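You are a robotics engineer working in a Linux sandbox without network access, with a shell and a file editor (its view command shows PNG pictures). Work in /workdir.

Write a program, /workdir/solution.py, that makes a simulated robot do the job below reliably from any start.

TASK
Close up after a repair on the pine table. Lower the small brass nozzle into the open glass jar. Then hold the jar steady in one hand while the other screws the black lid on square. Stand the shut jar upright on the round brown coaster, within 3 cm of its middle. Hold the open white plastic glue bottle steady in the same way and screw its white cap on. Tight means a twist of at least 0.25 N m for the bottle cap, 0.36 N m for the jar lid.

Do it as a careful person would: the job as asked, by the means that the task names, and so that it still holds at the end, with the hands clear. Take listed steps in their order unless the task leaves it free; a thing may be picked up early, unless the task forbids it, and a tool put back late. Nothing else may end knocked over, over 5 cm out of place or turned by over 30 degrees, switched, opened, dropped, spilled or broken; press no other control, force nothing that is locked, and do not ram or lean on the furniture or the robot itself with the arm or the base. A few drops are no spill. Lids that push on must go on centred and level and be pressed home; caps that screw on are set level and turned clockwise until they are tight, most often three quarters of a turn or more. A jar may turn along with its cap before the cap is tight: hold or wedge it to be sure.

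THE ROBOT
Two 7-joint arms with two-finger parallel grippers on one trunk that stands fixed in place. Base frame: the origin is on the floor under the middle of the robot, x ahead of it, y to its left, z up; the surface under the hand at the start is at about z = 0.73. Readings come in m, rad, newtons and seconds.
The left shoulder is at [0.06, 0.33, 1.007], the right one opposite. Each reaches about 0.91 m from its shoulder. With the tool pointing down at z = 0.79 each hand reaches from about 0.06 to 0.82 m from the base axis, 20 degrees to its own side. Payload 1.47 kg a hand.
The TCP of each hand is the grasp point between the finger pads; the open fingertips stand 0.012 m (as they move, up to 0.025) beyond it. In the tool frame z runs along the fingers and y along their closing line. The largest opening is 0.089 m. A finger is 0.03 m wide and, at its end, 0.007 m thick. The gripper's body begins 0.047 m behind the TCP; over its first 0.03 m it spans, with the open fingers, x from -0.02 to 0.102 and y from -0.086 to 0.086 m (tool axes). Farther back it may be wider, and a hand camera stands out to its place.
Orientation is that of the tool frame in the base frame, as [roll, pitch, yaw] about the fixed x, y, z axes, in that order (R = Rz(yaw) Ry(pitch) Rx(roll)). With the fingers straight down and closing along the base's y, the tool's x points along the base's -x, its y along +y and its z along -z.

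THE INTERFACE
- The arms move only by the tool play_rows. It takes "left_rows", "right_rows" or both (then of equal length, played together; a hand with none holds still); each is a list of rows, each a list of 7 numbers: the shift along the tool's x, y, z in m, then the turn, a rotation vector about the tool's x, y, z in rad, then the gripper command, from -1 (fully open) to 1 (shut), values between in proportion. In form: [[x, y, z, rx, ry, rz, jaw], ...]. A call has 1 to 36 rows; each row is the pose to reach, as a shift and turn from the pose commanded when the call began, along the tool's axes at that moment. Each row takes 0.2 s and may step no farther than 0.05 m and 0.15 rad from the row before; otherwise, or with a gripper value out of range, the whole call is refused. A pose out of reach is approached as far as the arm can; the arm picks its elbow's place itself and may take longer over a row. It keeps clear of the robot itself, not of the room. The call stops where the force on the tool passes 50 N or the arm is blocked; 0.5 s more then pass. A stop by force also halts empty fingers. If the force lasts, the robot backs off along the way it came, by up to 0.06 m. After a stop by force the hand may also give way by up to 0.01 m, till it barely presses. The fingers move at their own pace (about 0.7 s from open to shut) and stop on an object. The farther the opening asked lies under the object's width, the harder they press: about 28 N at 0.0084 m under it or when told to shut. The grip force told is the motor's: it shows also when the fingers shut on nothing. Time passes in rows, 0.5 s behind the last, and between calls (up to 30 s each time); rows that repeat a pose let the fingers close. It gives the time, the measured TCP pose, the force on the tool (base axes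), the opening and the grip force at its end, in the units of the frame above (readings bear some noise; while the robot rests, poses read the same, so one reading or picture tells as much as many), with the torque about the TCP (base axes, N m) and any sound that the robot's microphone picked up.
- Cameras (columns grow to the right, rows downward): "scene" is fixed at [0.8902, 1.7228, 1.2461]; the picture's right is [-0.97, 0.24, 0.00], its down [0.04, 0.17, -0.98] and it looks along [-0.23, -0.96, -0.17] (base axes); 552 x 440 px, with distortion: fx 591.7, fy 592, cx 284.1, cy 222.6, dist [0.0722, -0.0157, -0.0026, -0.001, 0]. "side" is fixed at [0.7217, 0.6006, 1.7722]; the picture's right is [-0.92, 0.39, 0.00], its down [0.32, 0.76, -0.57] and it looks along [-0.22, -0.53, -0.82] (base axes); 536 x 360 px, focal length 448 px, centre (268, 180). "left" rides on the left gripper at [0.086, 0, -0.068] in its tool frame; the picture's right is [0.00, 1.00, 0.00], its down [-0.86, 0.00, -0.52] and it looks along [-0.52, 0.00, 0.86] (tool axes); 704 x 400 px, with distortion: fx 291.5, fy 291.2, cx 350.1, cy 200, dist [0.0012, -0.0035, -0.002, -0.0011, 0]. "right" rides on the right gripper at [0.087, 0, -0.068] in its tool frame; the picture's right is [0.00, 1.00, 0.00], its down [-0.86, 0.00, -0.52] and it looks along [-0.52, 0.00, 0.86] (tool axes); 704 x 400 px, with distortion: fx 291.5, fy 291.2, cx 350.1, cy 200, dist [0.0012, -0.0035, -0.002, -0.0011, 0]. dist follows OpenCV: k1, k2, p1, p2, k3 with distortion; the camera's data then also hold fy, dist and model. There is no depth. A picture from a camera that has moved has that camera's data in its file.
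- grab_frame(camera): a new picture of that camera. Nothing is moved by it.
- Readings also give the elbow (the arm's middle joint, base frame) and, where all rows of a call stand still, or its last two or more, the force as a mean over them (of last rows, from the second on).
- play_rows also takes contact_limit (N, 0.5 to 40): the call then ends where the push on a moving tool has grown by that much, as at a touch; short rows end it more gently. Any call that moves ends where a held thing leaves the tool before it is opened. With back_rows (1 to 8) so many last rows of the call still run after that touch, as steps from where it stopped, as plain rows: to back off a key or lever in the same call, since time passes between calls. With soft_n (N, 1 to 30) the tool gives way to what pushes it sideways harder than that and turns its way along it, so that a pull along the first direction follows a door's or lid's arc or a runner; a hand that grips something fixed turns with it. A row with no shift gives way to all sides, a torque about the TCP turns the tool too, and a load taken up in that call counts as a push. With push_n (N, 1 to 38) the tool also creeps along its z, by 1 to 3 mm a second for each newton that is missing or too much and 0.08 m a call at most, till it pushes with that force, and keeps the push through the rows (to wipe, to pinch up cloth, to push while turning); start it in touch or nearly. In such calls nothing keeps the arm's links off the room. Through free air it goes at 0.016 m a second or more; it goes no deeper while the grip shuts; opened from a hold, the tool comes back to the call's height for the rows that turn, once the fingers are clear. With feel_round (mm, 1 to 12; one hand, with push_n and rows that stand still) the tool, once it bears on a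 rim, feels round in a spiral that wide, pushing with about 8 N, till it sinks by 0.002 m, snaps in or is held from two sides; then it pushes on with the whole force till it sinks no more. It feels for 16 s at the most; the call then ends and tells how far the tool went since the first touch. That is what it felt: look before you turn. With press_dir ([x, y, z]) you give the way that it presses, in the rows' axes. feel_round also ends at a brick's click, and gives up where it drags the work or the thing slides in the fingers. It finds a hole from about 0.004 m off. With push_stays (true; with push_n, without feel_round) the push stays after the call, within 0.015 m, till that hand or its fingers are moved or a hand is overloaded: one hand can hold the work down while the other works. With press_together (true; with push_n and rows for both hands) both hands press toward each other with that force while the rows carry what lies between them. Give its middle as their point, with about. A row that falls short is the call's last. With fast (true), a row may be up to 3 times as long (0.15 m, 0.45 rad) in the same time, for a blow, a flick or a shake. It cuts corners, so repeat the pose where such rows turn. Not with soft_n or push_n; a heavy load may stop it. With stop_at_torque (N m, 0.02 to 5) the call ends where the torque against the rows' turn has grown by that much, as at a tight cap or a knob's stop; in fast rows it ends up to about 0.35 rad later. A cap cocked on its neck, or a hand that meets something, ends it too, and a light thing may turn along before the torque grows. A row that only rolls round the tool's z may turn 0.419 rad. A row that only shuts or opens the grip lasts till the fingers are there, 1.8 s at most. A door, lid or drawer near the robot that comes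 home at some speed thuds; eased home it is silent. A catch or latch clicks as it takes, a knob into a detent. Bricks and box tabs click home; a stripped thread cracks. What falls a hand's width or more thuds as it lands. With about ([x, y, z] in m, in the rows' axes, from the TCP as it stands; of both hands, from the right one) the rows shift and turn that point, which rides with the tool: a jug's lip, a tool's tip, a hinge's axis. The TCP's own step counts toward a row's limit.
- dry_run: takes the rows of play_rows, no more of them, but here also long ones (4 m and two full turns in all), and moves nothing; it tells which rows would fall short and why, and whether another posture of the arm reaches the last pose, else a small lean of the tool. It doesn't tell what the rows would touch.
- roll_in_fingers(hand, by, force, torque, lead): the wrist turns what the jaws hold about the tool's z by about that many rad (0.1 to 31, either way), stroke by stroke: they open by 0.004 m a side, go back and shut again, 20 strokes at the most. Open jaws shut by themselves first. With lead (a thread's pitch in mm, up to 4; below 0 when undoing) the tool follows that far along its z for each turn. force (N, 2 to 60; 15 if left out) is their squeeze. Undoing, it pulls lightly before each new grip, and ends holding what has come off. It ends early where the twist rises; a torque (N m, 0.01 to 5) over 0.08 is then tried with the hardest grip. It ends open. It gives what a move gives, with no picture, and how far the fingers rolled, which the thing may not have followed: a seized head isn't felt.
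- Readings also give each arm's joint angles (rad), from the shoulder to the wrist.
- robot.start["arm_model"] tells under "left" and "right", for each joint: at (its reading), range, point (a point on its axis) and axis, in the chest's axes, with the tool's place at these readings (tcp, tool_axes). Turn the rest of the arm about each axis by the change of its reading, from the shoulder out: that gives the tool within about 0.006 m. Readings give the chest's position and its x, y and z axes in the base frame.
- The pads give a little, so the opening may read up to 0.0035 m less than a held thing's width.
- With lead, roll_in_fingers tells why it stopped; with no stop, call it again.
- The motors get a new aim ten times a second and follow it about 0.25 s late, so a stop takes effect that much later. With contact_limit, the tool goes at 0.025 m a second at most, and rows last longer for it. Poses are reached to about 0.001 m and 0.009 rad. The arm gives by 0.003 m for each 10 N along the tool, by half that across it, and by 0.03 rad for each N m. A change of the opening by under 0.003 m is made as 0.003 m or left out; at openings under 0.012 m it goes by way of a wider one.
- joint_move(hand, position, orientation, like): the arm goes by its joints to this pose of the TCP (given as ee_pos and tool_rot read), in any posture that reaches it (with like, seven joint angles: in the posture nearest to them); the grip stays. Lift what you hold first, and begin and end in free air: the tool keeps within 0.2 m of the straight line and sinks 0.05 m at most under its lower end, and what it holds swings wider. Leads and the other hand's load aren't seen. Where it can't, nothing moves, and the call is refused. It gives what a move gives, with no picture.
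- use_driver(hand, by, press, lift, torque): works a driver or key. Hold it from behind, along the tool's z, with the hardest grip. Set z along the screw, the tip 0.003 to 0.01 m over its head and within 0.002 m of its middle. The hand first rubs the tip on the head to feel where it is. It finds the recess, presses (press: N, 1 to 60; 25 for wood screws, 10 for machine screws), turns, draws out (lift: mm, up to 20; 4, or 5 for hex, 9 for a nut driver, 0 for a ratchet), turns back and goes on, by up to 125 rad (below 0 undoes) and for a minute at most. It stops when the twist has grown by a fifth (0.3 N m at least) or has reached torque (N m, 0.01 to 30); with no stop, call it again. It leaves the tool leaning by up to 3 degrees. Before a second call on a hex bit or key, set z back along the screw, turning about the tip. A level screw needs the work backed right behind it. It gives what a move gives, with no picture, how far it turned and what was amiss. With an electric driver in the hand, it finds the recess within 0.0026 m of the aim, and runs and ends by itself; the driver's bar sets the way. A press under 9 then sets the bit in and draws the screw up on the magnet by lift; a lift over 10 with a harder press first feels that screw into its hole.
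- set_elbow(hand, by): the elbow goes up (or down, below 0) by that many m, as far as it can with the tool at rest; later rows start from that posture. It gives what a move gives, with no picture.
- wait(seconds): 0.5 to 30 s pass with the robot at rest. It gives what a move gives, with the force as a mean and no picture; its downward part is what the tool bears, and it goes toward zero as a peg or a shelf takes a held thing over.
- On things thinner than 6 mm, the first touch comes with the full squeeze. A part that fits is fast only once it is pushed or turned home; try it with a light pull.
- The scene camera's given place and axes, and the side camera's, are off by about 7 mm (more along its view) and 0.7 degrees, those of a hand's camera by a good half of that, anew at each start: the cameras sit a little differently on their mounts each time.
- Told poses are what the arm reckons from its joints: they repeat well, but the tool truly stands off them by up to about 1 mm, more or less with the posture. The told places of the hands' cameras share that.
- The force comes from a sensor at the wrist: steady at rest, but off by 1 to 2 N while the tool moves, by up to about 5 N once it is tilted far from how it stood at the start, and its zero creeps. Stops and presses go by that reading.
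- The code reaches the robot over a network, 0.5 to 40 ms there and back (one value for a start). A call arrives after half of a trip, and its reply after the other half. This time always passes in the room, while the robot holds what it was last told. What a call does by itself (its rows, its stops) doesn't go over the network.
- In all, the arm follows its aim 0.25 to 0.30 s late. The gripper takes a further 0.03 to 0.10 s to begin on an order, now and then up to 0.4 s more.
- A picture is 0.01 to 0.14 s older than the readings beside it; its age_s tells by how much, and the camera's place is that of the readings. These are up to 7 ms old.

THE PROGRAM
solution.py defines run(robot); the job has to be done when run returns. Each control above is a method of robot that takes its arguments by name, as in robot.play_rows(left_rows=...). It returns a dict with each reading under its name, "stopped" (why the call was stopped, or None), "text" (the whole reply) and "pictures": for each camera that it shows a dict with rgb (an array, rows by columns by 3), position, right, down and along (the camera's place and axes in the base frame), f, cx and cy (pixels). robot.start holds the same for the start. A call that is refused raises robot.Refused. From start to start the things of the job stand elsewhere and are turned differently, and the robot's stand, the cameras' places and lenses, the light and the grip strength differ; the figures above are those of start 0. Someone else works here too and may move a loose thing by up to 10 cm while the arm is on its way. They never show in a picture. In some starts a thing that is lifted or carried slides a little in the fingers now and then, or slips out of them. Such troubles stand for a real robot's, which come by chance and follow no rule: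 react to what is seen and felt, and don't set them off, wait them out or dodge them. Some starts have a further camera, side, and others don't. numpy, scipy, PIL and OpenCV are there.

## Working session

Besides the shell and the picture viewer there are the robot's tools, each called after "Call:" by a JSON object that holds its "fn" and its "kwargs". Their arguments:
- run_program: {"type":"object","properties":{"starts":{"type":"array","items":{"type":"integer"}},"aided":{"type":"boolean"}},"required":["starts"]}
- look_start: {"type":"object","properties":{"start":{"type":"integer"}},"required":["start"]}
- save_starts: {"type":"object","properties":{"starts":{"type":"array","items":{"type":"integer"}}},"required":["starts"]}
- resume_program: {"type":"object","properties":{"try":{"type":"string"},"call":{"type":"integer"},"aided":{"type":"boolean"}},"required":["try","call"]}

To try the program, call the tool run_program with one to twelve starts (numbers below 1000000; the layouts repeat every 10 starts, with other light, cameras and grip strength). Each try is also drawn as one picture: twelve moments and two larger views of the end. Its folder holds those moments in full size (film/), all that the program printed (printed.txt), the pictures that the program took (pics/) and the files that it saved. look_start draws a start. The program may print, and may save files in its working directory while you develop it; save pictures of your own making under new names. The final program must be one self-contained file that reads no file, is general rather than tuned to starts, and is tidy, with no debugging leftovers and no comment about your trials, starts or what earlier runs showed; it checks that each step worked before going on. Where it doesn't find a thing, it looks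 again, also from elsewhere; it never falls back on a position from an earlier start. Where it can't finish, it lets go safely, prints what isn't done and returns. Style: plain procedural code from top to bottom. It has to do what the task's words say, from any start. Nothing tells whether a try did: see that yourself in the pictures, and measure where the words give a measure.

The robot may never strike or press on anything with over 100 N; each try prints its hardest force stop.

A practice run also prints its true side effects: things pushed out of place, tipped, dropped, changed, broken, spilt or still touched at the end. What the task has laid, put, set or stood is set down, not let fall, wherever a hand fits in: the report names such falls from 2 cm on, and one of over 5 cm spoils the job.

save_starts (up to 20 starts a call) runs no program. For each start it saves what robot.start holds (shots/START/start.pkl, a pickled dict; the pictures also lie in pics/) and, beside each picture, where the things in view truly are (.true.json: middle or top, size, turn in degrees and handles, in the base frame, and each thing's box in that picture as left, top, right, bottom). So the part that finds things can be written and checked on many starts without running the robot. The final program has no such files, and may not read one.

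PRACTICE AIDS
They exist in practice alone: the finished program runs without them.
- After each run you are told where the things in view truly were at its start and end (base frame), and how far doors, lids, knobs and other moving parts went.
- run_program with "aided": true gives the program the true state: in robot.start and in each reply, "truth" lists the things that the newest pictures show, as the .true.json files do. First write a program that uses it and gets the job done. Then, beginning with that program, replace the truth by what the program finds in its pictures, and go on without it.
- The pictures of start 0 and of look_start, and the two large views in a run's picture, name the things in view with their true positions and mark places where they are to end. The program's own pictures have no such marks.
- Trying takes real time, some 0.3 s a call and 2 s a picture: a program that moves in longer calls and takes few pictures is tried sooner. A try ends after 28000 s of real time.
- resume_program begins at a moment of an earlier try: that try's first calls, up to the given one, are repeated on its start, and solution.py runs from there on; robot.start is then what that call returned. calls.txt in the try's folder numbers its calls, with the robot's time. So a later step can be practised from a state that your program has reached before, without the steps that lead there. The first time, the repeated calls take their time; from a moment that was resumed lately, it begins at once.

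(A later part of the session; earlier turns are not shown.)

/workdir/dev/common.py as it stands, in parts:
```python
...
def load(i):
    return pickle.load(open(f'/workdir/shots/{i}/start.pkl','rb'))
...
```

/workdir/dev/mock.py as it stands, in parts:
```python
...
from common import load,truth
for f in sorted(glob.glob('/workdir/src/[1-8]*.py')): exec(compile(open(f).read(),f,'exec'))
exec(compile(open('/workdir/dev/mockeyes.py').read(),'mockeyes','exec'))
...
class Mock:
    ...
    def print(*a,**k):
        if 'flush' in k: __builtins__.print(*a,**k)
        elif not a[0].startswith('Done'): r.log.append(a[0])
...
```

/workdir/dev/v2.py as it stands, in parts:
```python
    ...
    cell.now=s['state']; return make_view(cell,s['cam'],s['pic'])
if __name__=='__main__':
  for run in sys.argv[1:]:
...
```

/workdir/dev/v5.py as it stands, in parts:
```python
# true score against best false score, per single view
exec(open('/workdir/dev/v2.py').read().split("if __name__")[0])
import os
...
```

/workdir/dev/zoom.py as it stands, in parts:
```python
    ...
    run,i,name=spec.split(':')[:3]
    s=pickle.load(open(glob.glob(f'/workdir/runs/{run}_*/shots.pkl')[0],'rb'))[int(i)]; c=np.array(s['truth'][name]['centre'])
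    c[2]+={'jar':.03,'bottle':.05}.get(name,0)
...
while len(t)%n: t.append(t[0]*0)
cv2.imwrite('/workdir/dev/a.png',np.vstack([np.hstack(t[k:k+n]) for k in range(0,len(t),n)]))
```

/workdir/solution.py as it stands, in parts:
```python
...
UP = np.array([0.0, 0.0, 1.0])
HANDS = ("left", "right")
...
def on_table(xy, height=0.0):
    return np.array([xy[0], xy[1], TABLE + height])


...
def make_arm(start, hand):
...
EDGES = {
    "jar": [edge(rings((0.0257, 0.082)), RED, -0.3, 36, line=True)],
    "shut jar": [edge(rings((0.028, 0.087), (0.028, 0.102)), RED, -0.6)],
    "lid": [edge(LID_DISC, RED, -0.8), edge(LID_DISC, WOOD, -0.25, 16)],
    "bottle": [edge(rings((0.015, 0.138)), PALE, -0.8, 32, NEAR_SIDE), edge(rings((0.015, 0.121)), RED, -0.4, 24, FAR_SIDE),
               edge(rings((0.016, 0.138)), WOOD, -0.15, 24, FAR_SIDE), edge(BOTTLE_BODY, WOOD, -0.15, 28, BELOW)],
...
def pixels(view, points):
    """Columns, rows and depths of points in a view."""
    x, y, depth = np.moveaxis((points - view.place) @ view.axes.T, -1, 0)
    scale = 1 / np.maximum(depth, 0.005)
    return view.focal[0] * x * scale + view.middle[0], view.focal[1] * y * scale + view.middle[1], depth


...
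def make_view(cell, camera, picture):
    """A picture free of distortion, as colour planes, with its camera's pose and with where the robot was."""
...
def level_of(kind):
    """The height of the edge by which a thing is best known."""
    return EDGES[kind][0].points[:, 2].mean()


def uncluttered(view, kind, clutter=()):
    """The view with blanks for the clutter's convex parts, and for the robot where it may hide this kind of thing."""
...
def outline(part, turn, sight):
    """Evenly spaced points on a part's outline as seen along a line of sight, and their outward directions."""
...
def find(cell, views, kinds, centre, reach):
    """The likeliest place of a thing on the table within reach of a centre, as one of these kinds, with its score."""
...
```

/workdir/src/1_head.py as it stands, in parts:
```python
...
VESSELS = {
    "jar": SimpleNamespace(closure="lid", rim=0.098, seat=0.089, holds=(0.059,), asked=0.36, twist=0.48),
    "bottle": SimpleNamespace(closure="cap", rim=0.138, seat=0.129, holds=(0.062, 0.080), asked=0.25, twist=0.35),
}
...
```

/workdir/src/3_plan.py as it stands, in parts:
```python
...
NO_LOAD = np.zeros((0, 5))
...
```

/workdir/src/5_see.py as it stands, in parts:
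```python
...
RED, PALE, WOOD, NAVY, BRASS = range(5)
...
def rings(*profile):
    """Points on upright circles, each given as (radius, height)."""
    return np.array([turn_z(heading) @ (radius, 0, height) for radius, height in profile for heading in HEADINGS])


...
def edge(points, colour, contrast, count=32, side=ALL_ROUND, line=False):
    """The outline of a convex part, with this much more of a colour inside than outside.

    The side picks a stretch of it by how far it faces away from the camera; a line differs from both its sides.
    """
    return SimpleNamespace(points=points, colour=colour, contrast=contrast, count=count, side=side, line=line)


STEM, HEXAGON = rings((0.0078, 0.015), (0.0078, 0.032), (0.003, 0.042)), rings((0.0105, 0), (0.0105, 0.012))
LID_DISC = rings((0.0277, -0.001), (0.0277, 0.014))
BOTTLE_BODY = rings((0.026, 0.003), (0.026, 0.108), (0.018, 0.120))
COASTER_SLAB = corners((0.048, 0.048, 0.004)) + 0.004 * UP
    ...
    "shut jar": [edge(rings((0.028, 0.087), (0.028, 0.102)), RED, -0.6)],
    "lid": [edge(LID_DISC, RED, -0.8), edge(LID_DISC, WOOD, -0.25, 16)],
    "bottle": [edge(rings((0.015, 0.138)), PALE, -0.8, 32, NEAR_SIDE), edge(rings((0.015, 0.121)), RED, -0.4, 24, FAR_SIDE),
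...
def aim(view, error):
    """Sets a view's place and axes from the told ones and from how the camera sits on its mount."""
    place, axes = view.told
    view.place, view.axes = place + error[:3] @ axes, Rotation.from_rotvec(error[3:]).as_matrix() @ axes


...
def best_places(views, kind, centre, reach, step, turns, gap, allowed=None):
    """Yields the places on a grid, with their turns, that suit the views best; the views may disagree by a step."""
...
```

```bash
cd /workdir; grep -v " jm " runs/013_start3/printed.txt | grep -v "      turn\|let_go\|back_out\|squeeze\|touch_down" | cut -c1-330
```

```text
[0] find_room  -> 0.5581 cpu 1.3 table [ 0.55  -0.063] laptop [ 0.606 -0.085]
   JM FAIL right from [0.15, -0.038, -0.169, 1.958, 0.113, 1.185, -1.321] to [0.531, -0.036, -0.567, 1.845, 0.233, 1.805, -2.65] got [0.152, -0.031, -0.197, 1.845, 0.243, 1.808, -2.662] other [-0.112, 0.202, 0.55, 1.593, 0.127, 1.859, -2.679] gap 0.058
   JM FAIL right from [0.152, -0.031, -0.197, 1.845, 0.243, 1.808, -2.662] to [0.531, -0.036, -0.567, 1.845, 0.233, 1.805, -2.65] got [0.152, -0.03, -0.197, 1.845, 0.243, 1.81, -2.66] other [-0.112, 0.202, 0.55, 1.593, 0.127, 1.859, -2.679] gap 0.058
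[18]  find_room  -> 0.5928 cpu 2.7 table [ 0.549 -0.065] laptop [ 0.606 -0.086]
[18]  sort_out  ->  cpu 4.0 #2 lid [ 0.207  -0.0476] s0.59/2.0 err [-5.   2.4]; bottle [0.3435 0.2234] s0.74/1.1 err [-1.5  3.4]; jar [ 0.3735 -0.1448] s0.86/2.0 err [-1.5 -1.8]; coaster [ 0.6435 -0.4378] s0.75/1.3 err [ 1.5 -2.8]; cap [0.2088 0.1558] s0.79/2.0 err [-3.2  5.8]; nozzle [ 0.4791 -0.3664] s0.70/2.0 err [0.1 1.6]
[27]   look_at left jar ->  cpu 0.3 #3 jar [ 0.3746 -0.1433] s0.67/1.0 err [-0.4 -0.3]
[33]   look_at left jar ->  cpu 0.2 #4 jar [ 0.375  -0.1435] s0.76/1.0 err [-0.  -0.5]
[35]   look_at left jar ->  cpu 0.2 #5 jar [ 0.3749 -0.1427] s0.77/1.0 err [-0.1  0.3]
[35]  calibrate left ->  cpu 2.1 [-0.5  0.   3.8  1.5 -3.   3.7] lid [ 0.2073 -0.0512] s0.59/2.0 err [-4.7 -1.2]; bottle [0.344  0.2224] s0.74/1.1 err [-1.   2.4]; jar [ 0.3747 -0.1433] s0.77/1.0 err [-0.3 -0.3]; coaster [ 0.6435 -0.4378] s0.75/1.3 err [ 1.5 -2.8]; cap [0.2088 0.1519] s0.79/2.0 err [-3.2  1.9]; nozzle [ 0.4791 -
[44]   look_at right jar ->  cpu 0.3 #6 jar [ 0.3755 -0.1403] s0.67/1.0 err [0.5 2.7]
[50]   look_at right jar ->  cpu 0.2 #7 jar [ 0.3749 -0.143 ] s0.76/1.0 err [-0.1 -0. ]
[53]   look_at right jar ->  cpu 0.2 #8 jar [ 0.378  -0.1416] s0.77/1.0 err [3.  1.4]
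[53]  calibrate right ->  cpu 2.4 [-1.8  0.9  2.4 -2.  -1.4  0.3] lid [ 0.2106 -0.0443] s0.59/2.0 err [-1.4  5.7]; bottle [0.344  0.2224] s0.74/1.1 err [-1.   2.4]; jar [ 0.3761 -0.1417] s0.77/1.0 err [1.1 1.3]; coaster [ 0.6435 -0.4378] s0.75/1.3 err [ 1.5 -2.8]; cap [0.2123 0.1581] s0.79/2.0 err [0.3 8.1]; nozzle [ 0.4791 -0.3
[53] survey  ->  cpu 12.0
Next: lower the nozzle into the jar.
[53]  nozzle_options nozzle -> 115 cpu 2.1
[60]  look_at right nozzle ->  cpu 0.3 #9 nozzle [ 0.4803 -0.3665] s0.65/1.0 err [1.3 1.5]
[66]  look_at right nozzle ->  cpu 0.2 #10 nozzle [ 0.4795 -0.3665] s0.65/1.0 err [0.5 1.5]
[70] reach nozzle nozzle_options ->  cpu 2.6
[77]  grasp nozzle ->  cpu 0.0 p=[0.479, -0.3665, 0.7775] F=[0.0, 0.0, -0.1] Tz=0.0 o=0.0141 
[78] take nozzle ->  cpu 0.0 p=[0.4793, -0.3662, 0.8274] F=[0.1, -0.2, -0.3] Tz=-0.01 o=0.0141 
      TRUE nozzle [0.479, -0.368, 0.751] -> [0.376, -0.144, 0.904] tilt 0
[83]  look_at right jar ->  cpu 0.2 #11 jar [ 0.3764 -0.1412] s0.77/1.0 err [1.4 1.8]
      TRUE nozzle [0.376, -0.144, 0.904] -> [0.377, -0.143, 0.869] tilt 0
[87]  look_at right jar ->  cpu 0.1 #12 jar [ 0.3762 -0.141 ] s0.72/0.8 err [1.2 2. ]
[91] reach jar mouth_options right ->  cpu 1.4 p=[0.3768, -0.1404, 0.8949] F=[0.1, -0.1, -0.4] Tz=-0.01 o=0.0141 
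      TRUE nozzle [0.377, -0.143, 0.869] -> [0.366, -0.131, 0.755] tilt 0
[118]  sort_out  ->  cpu 3.7 #15 lid [ 0.2099 -0.0468] s0.56/2.0 err [-2.1  3.2]; bottle [0.3439 0.2227] s0.75/1.1 err [-1.1  2.7]; jar [ 0.3742 -0.1432] s0.86/2.0 err [-0.8 -0.2]; coaster [ 0.6439 -0.436 ] s0.75/1.4 err [ 1.9 -1. ]; cap [0.21   0.1545] s0.78/2.0 err [-2.   4.5]; nozzle MISSING
[118] survey  ->  cpu 4.8
Next: screw the lid on the jar.
[132]  hold_options jar -> 4 cpu 7.2
[143]  look_at left jar ->  cpu 0.2 #16 jar [ 0.3758 -0.1408] s0.77/1.0 err [0.8 2.2]
[147]  look_at left jar ->  cpu 0.2 #17 jar [ 0.376  -0.1403] s0.74/0.9 err [1.  2.7]
[151] reach jar hold_options ->  cpu 7.8
[157] grasp jar ->  cpu 0.0 p=[0.3798, -0.1336, 0.7897] F=[-1.9, 0.2, 1.4] Tz=0.33 o=0.0656 
[161]  look_at right lid ->  cpu 0.2 #18 lid [ 0.2102 -0.0491] s0.48/1.0 err [-1.8  0.9]
[167]  look_at right lid ->  cpu 0.2 #19 lid [ 0.2148 -0.0489] s0.39/1.0 err [2.8 1.1]
[170] reach lid pick_options right ->  cpu 1.1 p=[0.2154, -0.0487, 0.8034] F=[0.0, -0.3, -0.2] Tz=0.0 o=0.0777 
[175]  grasp lid ->  cpu 0.0 p=[0.215, -0.0487, 0.7534] F=[0.4, -0.1, -0.1] Tz=0.0 o=0.0561 
[177] take lid ->  cpu 0.0 p=[0.2143, -0.049, 0.8036] F=[0.3, 0.1, -0.2] Tz=0.0 o=0.0561 
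      TRUE lid [0.212, -0.05, 0.737] -> [0.375, -0.138, 0.902] tilt 0
[182]  look_at right jar ->  cpu 0.2 #20 jar [ 0.3754 -0.1418] s0.53/0.9 err [0.4 1.2]
[188] reach jar turn_options right ->  cpu 1.2 p=[0.3751, -0.1416, 0.8581] F=[0.0, 0.1, -0.1] Tz=-0.01 o=0.0557 
29]
right_elbow: [0.033, -0.255, 1.2941]
right joints allow a turn about the tool's z of: [1.92, -4.712]
the right tool went since the first touch: [0.0005, -0.0029, -0.0082]
chest position: [-0.0, -0.0, 1.007]
chest axes: [[1.0, 0.0, 0.0], [0.0, 1.0, 0.0], [0.0, 0.0, 1.0]]
stopped in row 3 (right hand): it sank and bears again, or is held from two sides; the commanded pose is now the measured one
[197] set_on jar ->  cpu 0.0 p=[0.3765, -0.1454, 0.8418] F=[-0.7, 0.5, 0.4] Tz=0.01 o=0.0552 stopped in row 3 (right hand): it sank and bears again, or is held fro
[202]  regrip lid -> 0.0 cpu 0.0 p=[0.3763, -0.1453, 0.8421] F=[0.5, 0.3, -0.2] Tz=0.0 o=0.0552 
[214]  regrip lid -> 0.0 cpu 0.0 p=[0.3765, -0.1451, 0.8431] F=[0.4, 0.0, 0.0] Tz=0.0 o=0.0552 
[227]  regrip lid -> 0.0 cpu 0.0 p=[0.3768, -0.1458, 0.8431] F=[0.1, -0.2, -0.1] Tz=0.0 o=0.0557 
[240]  regrip lid -> 0.0 cpu 0.0 p=[0.3766, -0.1454, 0.8425] F=[0.2, 0.3, 0.1] Tz=-0.01 o=0.0552 
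[246] screw jar -> 4.533 cpu 0.2 p=[0.3754, -0.1447, 0.8424] F=[-2.7, 1.1, 1.0] Tz=0.51 o=0.0552 
      TRUE lid [0.375, -0.138, 0.902] -> [0.375, -0.142, 0.824] tilt 0
[270]  sort_out  ->  cpu 2.4 #23 bottle [0.3441 0.2225] s0.75/1.2 err [-0.9  2.5]; shut jar [ 0.3751 -0.1401] s0.86/2.0 err [0.1 1.9]; coaster [ 0.6441 -0.4349] s0.76/1.4 err [2.1 0.1]; cap [0.2087 0.1521] s0.74/1.0 err [-3.3  2.1]
[270] survey  ->  cpu 3.5
Next: stand the jar on the coaster.
[275]  shifting_options jar  coaster -> 1 cpu 1.6
[284]  look_at right jar ->  cpu 0.1 #24 shut jar [ 0.3772 -0.1386] s0.76/1.0 err [2.2 3.4]
[289]  look_at right jar ->  cpu 0.1 #25 shut jar [ 0.3769 -0.1384] s0.74/0.9 err [1.9 3.6]
[290] reach jar shifting_options  coaster ->  cpu 1.9
[298]  grasp jar ->  cpu 0.0 p=[0.3791, -0.1298, 0.7897] F=[-0.4, 0.5, 0.5] Tz=0.08 o=0.064 
[299] take jar ->  cpu 0.0 p=[0.3785, -0.1316, 0.8293] F=[-0.3, 0.4, -2.8] Tz=0.06 o=0.064 
[311] set_down jar ->  cpu 0.0 p=[0.6446, -0.4268, 0.7976] F=[0.0, -0.1, 0.6] Tz=0.02 o=0.0759 
      TRUE nozzle [0.366, -0.13, 0.755] -> [0.634, -0.433, 0.763] tilt 0
      TRUE jar [0.375, -0.142, 0.779] -> [0.644, -0.44, 0.787] tilt 0
      TRUE lid [0.375, -0.142, 0.824] -> [0.644, -0.44, 0.832] tilt 0
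   JM FAIL right from [0.059, 0.279, -0.11, 1.712, -0.126, 0.894, 0.737] to [-0.634, -0.054, 0.62, 2.072, 0.064, 0.574, -0.05] got [-0.368, -0.049, 0.36, 2.075, 0.035, 0.571, -0.028] other [0.326, 0.18, 0.056, 1.587, 0.192, 1.878, -2.745] gap 0.054
   JM FAIL right from [0.949, -0.079, -0.937, 2.073, -0.115, 0.576, 0.079] to [-0.797, -0.045, 0.731, 1.847, 0.263, 1.817, -2.692] got [-0.534, -0.042, 0.473, 1.852, 0.258, 1.812, -2.684] other [0.326, 0.18, 0.056, 1.588, 0.192, 1.878, -2.745] gap 0.047
   JM FAIL right from [-0.534, -0.042, 0.473, 1.852, 0.258, 1.812, -2.684] to [-0.797, -0.045, 0.731, 1.847, 0.263, 1.817, -2.692] got [-0.534, -0.04, 0.473, 1.852, 0.258, 1.812, -2.683] other [0.326, 0.18, 0.056, 1.588, 0.192, 1.878, -2.745] gap 0.069
[332]  sort_out  ->  cpu 2.5 #28 bottle [0.3437 0.2226] s0.73/1.0 err [-1.3  2.6]; shut jar [ 0.6465 -0.4377] s0.76/1.0 err [2.5 2.3]; coaster [ 0.643  -0.4351] s0.77/1.4 err [ 1.  -0.1]; cap [0.2087 0.1521] s0.74/1.0 err [-3.3  2.1]
[332] survey  ->  cpu 3.8
Next: screw the cap on the bottle.
[341]  hold_options bottle -> 3 cpu 9.0
[353]  look_at left bottle ->  cpu 0.2 #29 bottle [0.3449 0.222 ] s0.73/0.9 err [-0.1  2. ]
[359]  look_at left bottle ->  cpu 0.1 #30 bottle [0.3447 0.222 ] s0.64/0.8 err [-0.3  2. ]
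[361] reach bottle hold_options ->  cpu 9.4
[368] grasp bottle ->  cpu 0.0 p=[0.3448, 0.23, 0.8109] F=[-0.4, 0.4, 0.7] Tz=0.1 o=0.0495 
[375]  look_at right cap ->  cpu 0.3 #31 cap [0.212  0.1523] s0.76/1.0 err [-0.   2.3]
[381]  look_at right cap ->  cpu 0.2 #32 cap [0.2125 0.1516] s0.76/1.0 err [0.5 1.6]
[384] reach cap pick_options right ->  cpu 1.7 p=[0.2122, 0.1515, 0.8062] F=[0.2, -0.1, 0.4] Tz=-0.01 o=0.0587 
[390]  grasp cap ->  cpu 0.0 p=[0.2125, 0.1517, 0.7561] F=[0.1, 0.1, 0.2] Tz=-0.01 o=0.0363 
[391] take cap ->  cpu 0.0 p=[0.2126, 0.1517, 0.8063] F=[0.2, -0.1, 0.2] Tz=-0.02 o=0.0363 
      TRUE cap [0.212, 0.15, 0.738] -> [0.345, 0.222, 0.942] tilt 0
[396]  look_at right bottle ->  cpu 0.2 #33 bottle [0.3465 0.2214] s0.70/1.0 err [1.5 1.4]
[401] reach bottle turn_options right ->  cpu 1.3 p=[0.346, 0.2213, 0.8999] F=[0.2, -0.3, 0.4] Tz=-0.01 o=0.0363 

right_elbow: [0.1949, -0.1678, 1.2169]
right joints allow a turn about the tool's z of: [4.712, -1.92]
the right tool went since the first touch: [-0.0032, -0.0011, -0.0095]
chest position: [-0.0, -0.0, 1.007]
chest axes: [[1.0, 0.0, 0.0], [0.0, 1.0, 0.0], [0.0, 0.0, 1.0]]
stopped in row 3 (right hand): it sank and bears again, or is held from two sides; the commanded pose is now the measured one
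[410] set_on bottle ->  cpu 0.0 p=[0.3435, 0.2208, 0.8846] F=[1.1, -0.6, 0.9] Tz=-0.03 o=0.0363 stopped in row 3 (right hand): it sank and bears again, or is held fro
[416]  regrip cap -> -0.01 cpu 0.0 p=[0.343, 0.2211, 0.8847] F=[0.3, -0.1, 0.6] Tz=-0.01 o=0.0363 
[430]  regrip cap -> -0.02 cpu 0.0 p=[0.3435, 0.2207, 0.8851] F=[0.1, 0.0, 0.4] Tz=-0.01 o=0.0367 
[444]  regrip cap -> -0.02 cpu 0.0 p=[0.3436, 0.2211, 0.8858] F=[0.1, 0.0, 0.3] Tz=-0.02 o=0.0363 
[450] screw bottle -> 4.569 cpu 0.2 p=[0.3434, 0.2211, 0.8856] F=[0.7, -0.1, 0.3] Tz=0.38 o=0.0363 
      TRUE cap [0.345, 0.222, 0.942] -> [0.344, 0.221, 0.864] tilt 0
[476]  sort_out  ->  cpu 1.8 #36 shut bottle [0.3435 0.2219] s0.74/1.2 err [-0.5  0.9]; shut jar [ 0.6462 -0.4382] s0.75/1.0 err [2.2 1.8]; coaster [ 0.6431 -0.437 ] s0.73/1.0 err [ 1.1 -2. ]
[476] survey  ->  cpu 2.9
```

View /workdir/runs/013_start3/film.png

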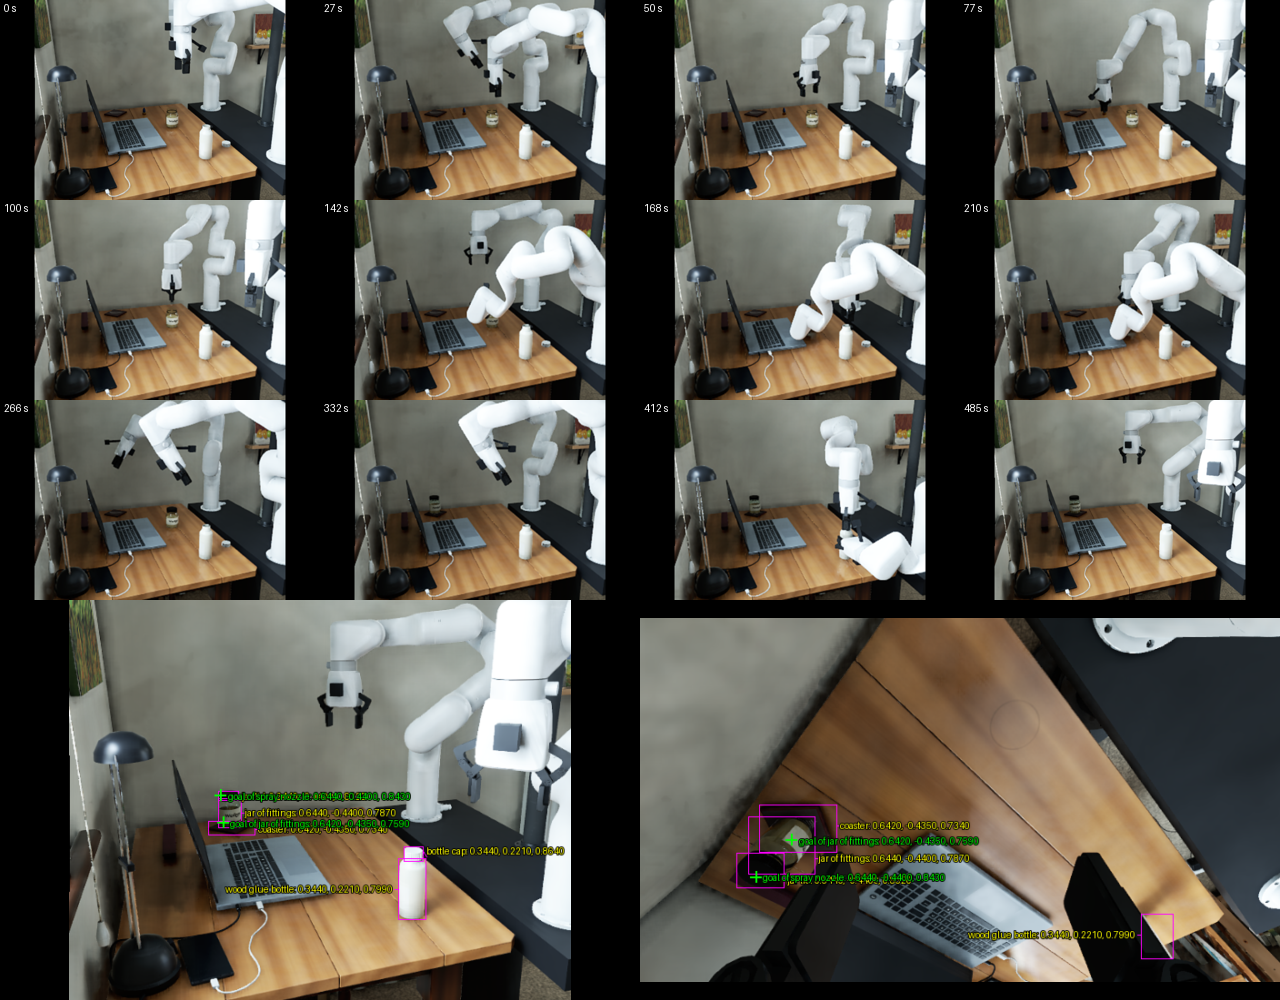

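```bash
cd /workdir; ls -la --time-style=full-iso runs/013_start3 | head; ls -la --time-style=full-iso solution.py; cat > dev/v0.py <<'E'
import sys,time,glob,pickle,os; sys.path.insert(0,'/workdir/dev')
from common import load,truth
for f in sorted(glob.glob('/workdir/src/[1-8]*.py')): exec(compile(open(f).read(),f,'exec'))
np.set_printoptions(precision=4,suppress=True,linewidth=200)
S0=load(0); ARMS={h:make_arm(S0,h) for h in HANDS}; _SH={}
def shots(run):
    if run not in _SH: _SH[run]=pickle.load(open(glob.glob(f'/workdir/runs/{run}_*/shots.pkl')[0],'rb'))
    return _SH[run]
def case(tag):
    run,k=tag.split(':')[:2]; s=shots(run)[int(k)]
    cell=SimpleNamespace(now=s['state'],arms=ARMS,loads=s['loads'],eyes={h:SimpleNamespace(error=s['error']) for h in HANDS},room=SimpleNamespace(**s['room']),things={n:SimpleNamespace(**t) for n,t in s['things'].items()})
    return cell,make_view(cell,s['cam'],s['pic']),s
def sheet(t,n,sc=1):
    t=list(t)
    while len(t)%n: t.append(t[0]*0)
    im=np.vstack([np.hstack(t[k:k+n]) for k in range(0,len(t),n)]); cv2.imwrite('/workdir/dev/a.png',cv2.resize(im,None,fx=sc,fy=sc,interpolation=cv2.INTER_AREA))
def show(tags,n=4,size=400,kind=None,zoom=1,gamma=0.7,reach=0.016):
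    t=[]
    for tag in tags:
        cell,v,s=case(tag); name=(tag.split(':')+[s['tag']])[2]; kd=kind or (cell.things[name].kind if name in cell.things else name)
        c=on_table(s['truth'][name]['centre']) if name in s['truth'] else cell.things[name].foot
        if name in cell.things: c[2]=cell.things[name].foot[2]
        f=find(cell,[v],[kd],c,reach); v=uncluttered(v,kd)
        top=f.foot+{'bottle':.11}.get(name,level_of(kd))*UP; u,w,z=pixels(v,top); h=291/z*{'coaster':.09,'nozzle':.035,'cap':.035,'bottle':.06}.get(name,.05)/zoom; H=size/2; sc=H/h
        lens=np.array([[v.focal[0],0,v.middle[0]],[0,v.focal[1],v.middle[1]],[0,0,1]]); rgb=cv2.undistort(s['pic']['rgb'],lens,np.array(s['pic']['dist'],float))[:,:,::-1].copy()
        rgb=((rgb/255.)**gamma*255).astype('u1'); m=np.isnan(v.planes[0]); rgb[m]=rgb[m]//2+(40,0,40)
        im=cv2.warpAffine(rgb,np.array([[sc,0,H-sc*u],[0,sc,H-sc*w]]),(size,size),flags=cv2.INTER_CUBIC)
        for part in EDGES[kd]:
            p,_=outline(part,f.turn,f.foot+part.points.mean(0)-v.place)
            for a,b,d in zip(*pixels(v,f.foot+p)): cv2.circle(im,(int(round(H+sc*(a-u))),int(round(H+sc*(b-w)))),1,(0,255,0),-1)
        cv2.putText(im,f'{tag} {f.score:.2f} {f.share:.2f} {((f.foot-c)[:2]*1000).round(1)}',(4,14),0,.45,(0,255,255),1); t.append(im)
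    sheet(t,n)
if __name__=='__main__' and len(sys.argv)>1: exec(sys.argv[1])
E
python dev/v0.py "show(['013:18','013:19','013:20','013:31','013:32','013:33','013:6','013:7'],4,420)"
```

```text
total 32084
drwxr-xr-x  4 agent agent     4096 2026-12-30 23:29:57.633903556 +0000 .
drwxr-xr-x 14 agent agent     4096 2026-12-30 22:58:12.997989091 +0000 ..
-rw-r--r--  1 agent agent     6362 1970-01-01 00:00:00.000000000 +0000 calls.txt
drwxr-xr-x  2 agent agent     4096 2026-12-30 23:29:57.545903560 +0000 film
-rw-r--r--  1 agent agent  1365593 1970-01-01 00:00:00.000000000 +0000 film.png
drwxr-xr-x  2 agent agent     4096 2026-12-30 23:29:04.903607600 +0000 pics
-rw-r--r--  1 agent agent    24334 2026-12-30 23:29:30.061904795 +0000 printed.txt
-rw-r--r--  1 agent agent 31358689 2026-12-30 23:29:30.121904792 +0000 shots.pkl
-rw-r--r--  1 agent agent    77285 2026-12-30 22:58:13.009509533 +0000 solution.py
-rw-r--r-- 1 agent agent 77285 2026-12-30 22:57:07.669992025 +0000 solution.py
```

View /workdir/dev/a.png

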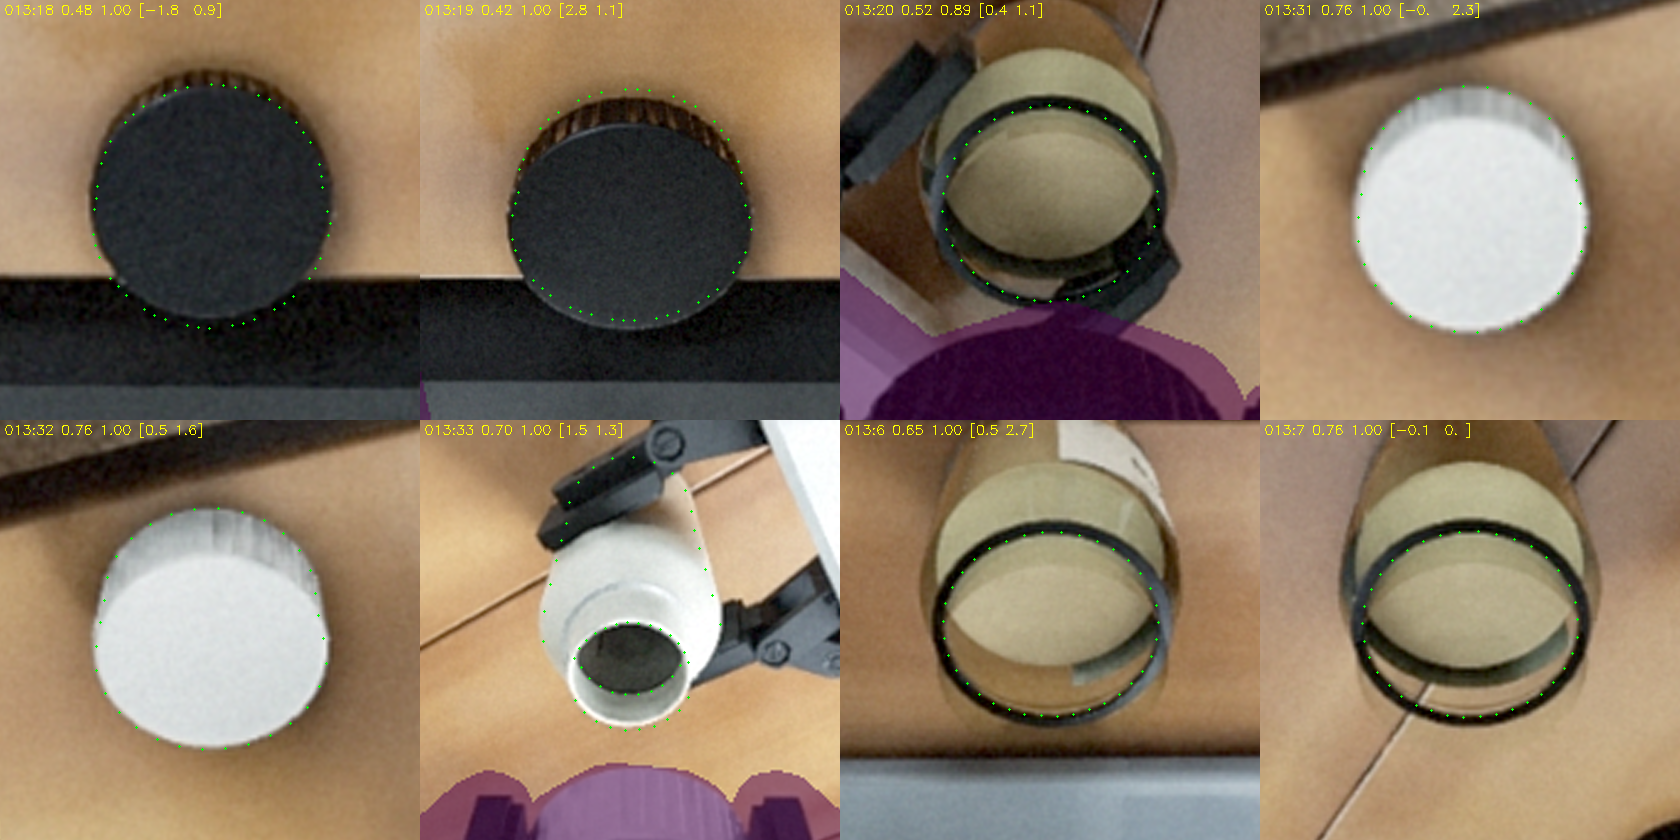

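```bash
cd /workdir; ls -la --time-style=full-iso runs/013_start3/pics | awk '{print $7,$9}' | grep png | head -50 | tr '\n' ' '; echo; ls -ld --time-style=full-iso runs/0*; ls -la --time-style=full-iso runs/012_start2/solution.py; uptime; nproc
```

```text
00:00:00.000000000 000_left.png 00:00:00.000000000 000_right.png 00:00:00.000000000 000_scene.png 00:00:00.000000000 000_side.png 00:00:00.000000000 002_left.png 00:00:00.000000000 006_right.png 00:00:00.000000000 013_right.png 00:00:00.000000000 016_left.png 00:00:00.000000000 020_left.png 00:00:00.000000000 022_left.png 00:00:00.000000000 029_right.png 00:00:00.000000000 032_right.png 00:00:00.000000000 034_right.png 00:00:00.000000000 038_right.png 00:00:00.000000000 042_right.png 00:00:00.000000000 060_right.png 00:00:00.000000000 063_right.png 00:00:00.000000000 081_left.png 00:00:00.000000000 083_right.png 00:00:00.000000000 088_right.png 00:00:00.000000000 097_left.png 00:00:00.000000000 100_left.png 00:00:00.000000000 113_right.png 00:00:00.000000000 116_right.png 00:00:00.000000000 131_right.png 00:00:00.000000000 187_left.png 00:00:00.000000000 190_right.png 00:00:00.000000000 192_right.png 00:00:00.000000000 197_right.png 00:00:00.000000000 200_right.png 00:00:00.000000000 226_left.png 00:00:00.000000000 231_right.png 00:00:00.000000000 236_right.png 00:00:00.000000000 243_left.png 00:00:00.000000000 246_left.png 00:00:00.000000000 259_right.png 00:00:00.000000000 262_right.png 00:00:00.000000000 275_right.png 00:00:00.000000000 324_left.png 00:00:00.000000000 326_right.png 00:00:00.000000000 329_right.png 
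drwxr-xr-x 4 agent agent 4096 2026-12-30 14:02:49.275431732 +0000 runs/002_start0
drwxr-xr-x 4 agent agent 4096 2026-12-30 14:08:13.903417153 +0000 runs/003_start0
drwxr-xr-x 4 agent agent 4096 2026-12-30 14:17:20.931392587 +0000 runs/004_start0
drwxr-xr-x 4 agent agent 4096 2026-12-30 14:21:46.535380659 +0000 runs/005_start0
drwxr-xr-x 4 agent agent 4096 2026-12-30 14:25:40.027370173 +0000 runs/006_start0
drwxr-xr-x 4 agent agent 4096 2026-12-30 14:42:07.679325819 +0000 runs/007_start0
drwxr-xr-x 4 agent agent 4096 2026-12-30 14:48:58.159307384 +0000 runs/008_start0
drwxr-xr-x 4 agent agent 4096 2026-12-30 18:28:19.414716327 +0000 runs/009_start0
drwxr-xr-x 4 agent agent 4096 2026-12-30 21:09:52.478281023 +0000 runs/010_start1
drwxr-xr-x 4 agent agent 4096 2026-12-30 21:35:07.742212974 +0000 runs/011_start1
drwxr-xr-x 4 agent agent 4096 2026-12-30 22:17:51.006097860 +0000 runs/012_start2
drwxr-xr-x 4 agent agent 4096 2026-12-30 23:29:57.633903556 +0000 runs/013_start3
-rw-r--r-- 1 agent agent 57538 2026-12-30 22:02:03.846997253 +0000 runs/012_start2/solution.py
 23:31:10 up 12:58,  0 users,  load average: 0.07, 0.03, 0.06
2
```

```bash
cd /workdir; cat > dev/c1.py <<'E'
# size-based depth error per view, per kind
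exec(open('/workdir/dev/v0.py').read().split("if __name__")[0])
def old_case(run,k):
    s=shots(run)[k]
    if 'loads' in s: 
        cell,v,s=case(f'{run}:{k}'); aim(v,np.zeros(6)); return cell,v,s
    cell=SimpleNamespace(now=s['state'],arms=ARMS,loads=dict.fromkeys(HANDS,NO_LOAD),eyes={h:SimpleNamespace(error=np.zeros(6)) for h in HANDS},things={},room=SimpleNamespace(**shots('013')[0]['room']))
    return cell,make_view(cell,s['cam'],s['pic']),s
if __name__=='__main__':
  for run in sys.argv[1:]:
    out={}
    for k,s in enumerate(shots(run)):
        if s['cam'] not in HANDS or any(s['held'].values()) or s['tag']=='survey': continue
        cell,v,s=old_case(run,k)
        for n in ('jar','lid','cap','bottle'):
            T=s['truth'].get(n)
            if not T or abs(T['foot_top_z'][0]-.73)>.003 or (n in VESSELS and s['truth'][VESSELS[n].closure]['centre'][2]>.78): continue
            c=on_table(T['centre']); u,w,z=pixels(v,c+level_of(n)*UP)
            if abs(u-350)>200 or abs(w-200)>130 or z>0.3: continue
            ds=np.arange(-16,17,2)*1e-3; sc=[]
            for d in ds:
                aim(v,np.array([0,0,d,0,0,0])); vv=uncluttered(v,n)
                f=next(best_places([vv],n,c,0.012,0.001,[0],0.0015)); f=next(best_places([vv],n,f.foot,0.002,0.0004,[0],0.0012)); sc.append(f.score)
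            sc=np.array(sc); wt=np.maximum(0,sc-sc.max()+0.1)
            if f.share>0.9: out.setdefault((s['cam'],n),[]).append((k,round(float(wt@ds/wt.sum()*1000),1),round(float(sc.max()),2),round(float(z),2)))
    for key in sorted(out): print(run,key,out[key])
E
OMP_NUM_THREADS=1 python dev/c1.py 011 012 013
```

```text
011 ('left', 'jar') [(3, -0.4, 0.72, 0.21), (4, 0.4, 0.75, 0.21), (5, 1.0, 0.77, 0.21)]
011 ('left', 'lid') [(3, -9.8, 0.7, 0.29)]
011 ('right', 'jar') [(6, 8.2, 0.76, 0.21), (7, 7.8, 0.77, 0.21), (8, 8.8, 0.74, 0.21)]
012 ('left', 'jar') [(3, -0.5, 0.75, 0.21), (4, 0.8, 0.77, 0.21), (5, -2.1, 0.77, 0.21)]
012 ('left', 'lid') [(4, -11.0, 0.71, 0.28), (15, -9.8, 0.64, 0.22), (16, -6.0, 0.68, 0.16)]
012 ('right', 'cap') [(23, 1.5, 0.75, 0.24), (24, -5.9, 0.76, 0.16)]
012 ('right', 'jar') [(6, -0.3, 0.74, 0.21), (7, 0.4, 0.77, 0.21), (8, 0.1, 0.69, 0.21), (13, 2.6, 0.76, 0.18)]
012 ('right', 'lid') [(6, -13.4, 0.64, 0.3), (8, -12.0, 0.63, 0.26)]
013 ('left', 'jar') [(3, 9.2, 0.71, 0.2), (4, 9.6, 0.76, 0.2), (5, 9.0, 0.77, 0.2), (16, 8.1, 0.77, 0.18)]
013 ('right', 'cap') [(31, 5.0, 0.75, 0.24), (32, 2.8, 0.75, 0.16)]
013 ('right', 'jar') [(6, 6.9, 0.7, 0.2), (7, 6.9, 0.77, 0.2), (8, 7.6, 0.77, 0.2)]
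013 ('right', 'lid') [(18, 0.1, 0.43, 0.24), (19, 1.6, 0.39, 0.16)]
```

```bash
cd /workdir; python - <<'E'
s=open('src/5_see.py').read()
s=s.replace('''edge(LID_DISC, RED, -0.8), edge(LID_DISC, WOOD, -0.25, 16)]''','''edge(rings((0.0277, 0), (0.0277, 0.014)), RED, -0.8), edge(rings((0.0273, 0.015)), WOOD, -0.25, 20)]''')
s=s.replace('LID_DISC = rings((0.0277, -0.001), (0.0277, 0.014))\n','')
open('src/5_see.py','w').write(s)
E
cat > dev/c2.py <<'E'
# truth-based calibration
exec(open('/workdir/dev/c1.py').read().split("if __name__=='__main__'")[0])
for run in sys.argv[1:]:
  for hand in HANDS:
    S=[]
    for k,s in enumerate(shots(run)):
        if s['cam']!=hand or any(s['held'].values()): continue
        cell,v,s=old_case(run,k)
        for n in ('jar','lid','cap','bottle','nozzle'):
            T=s['truth'].get(n)
            if not T or n not in s['seen'] or T['tilt']>3 or abs(T['foot_top_z'][0]-.73)>.002 or (n in VESSELS and s['truth'][VESSELS[n].closure]['centre'][2]>.78): continue
            c=on_table(T['centre']); f=find(cell,[v],[n],c,0.02)
            if f.share>0.95 and f.score>0.6: S.append((v,k,n,c+level_of(n)*UP,np.array(pixels(v,f.foot+level_of(n)*UP)[:2])))
    def res(x):
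        out=[x/np.array([5,5,20,10,10,10,1,1,1])*1000]
        for v,k,n,p,uv in S:
            aim(v,x[:6]); u,w,z=pixels(v,p+x[6:]); out.append((np.array([u,w])-uv)/np.hypot(0.6,291*0.0007/z))
        return np.concatenate(out)
    fit=least_squares(res,np.zeros(9),loss='soft_l1',x_scale=1e-3); sd=np.sqrt(np.diag(np.linalg.inv(fit.jac.T@fit.jac)))
    print(run,hand,len(S),(fit.x*1000).round(1),'sd',(sd*1000).round(1),'rms',np.sqrt((res(fit.x)[9:]**2).mean()).round(2))
E
OMP_NUM_THREADS=1 python dev/c2.py 011 012 013 & OMP_NUM_THREADS=1 python dev/c1.py 011 012 013 | grep lid; wait
```

```text
011 left 33 [-3.6 -0.3 -5.2  4.3 -0.6  1.8  0.  -0.5  0.2] sd [0.9 1.2 1.  3.2 2.3 1.4 0.3 0.3 0.9] rms 0.53
011 right 16 [ 0.4 -2.5  2.9  3.   4.1 -4.6  0.5  0.8 -0.1] sd [0.8 1.  1.  2.5 2.3 1.8 0.3 0.3 0.8] rms 0.52
012 left 10 [ 0.6  2.8 -3.5  0.9 -0.1 -6.6 -0.6  0.5 -1.1] sd [1.1 1.7 2.4 4.6 3.9 5.5 0.4 0.4 1.5] rms 0.79
012 right 15 [-3.  -1.  -6.7  5.1  1.8  0.9  0.6 -1.1  0.1] sd [0.7 1.1 1.4 4.1 2.6 2.4 0.3 0.4 0.5] rms 0.72
013 left 14 [ 1.  -0.2  9.1  2.3  5.1  6.2 -0.5 -0.2 -0.2] sd [0.9 0.9 1.1 3.5 3.2 2.  0.4 0.4 0.6] rms 0.43
013 right 14 [-0.7  0.7  5.  -0.7  3.6  3.8  0.7  1.4 -0.1] sd [0.6 1.  1.1 3.1 1.9 1.9 0.3 0.3 0.9] rms 0.95
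011 ('left', 'lid') [(3, -5.3, 0.73, 0.29)]
012 ('left', 'lid') [(4, -7.9, 0.73, 0.28), (15, -7.5, 0.72, 0.22), (16, -5.5, 0.74, 0.16)]
012 ('right', 'lid') [(6, -11.1, 0.71, 0.3), (8, -8.2, 0.65, 0.26)]
013 ('right', 'lid') [(18, -1.0, 0.55, 0.24), (19, 1.6, 0.54, 0.16)]
```

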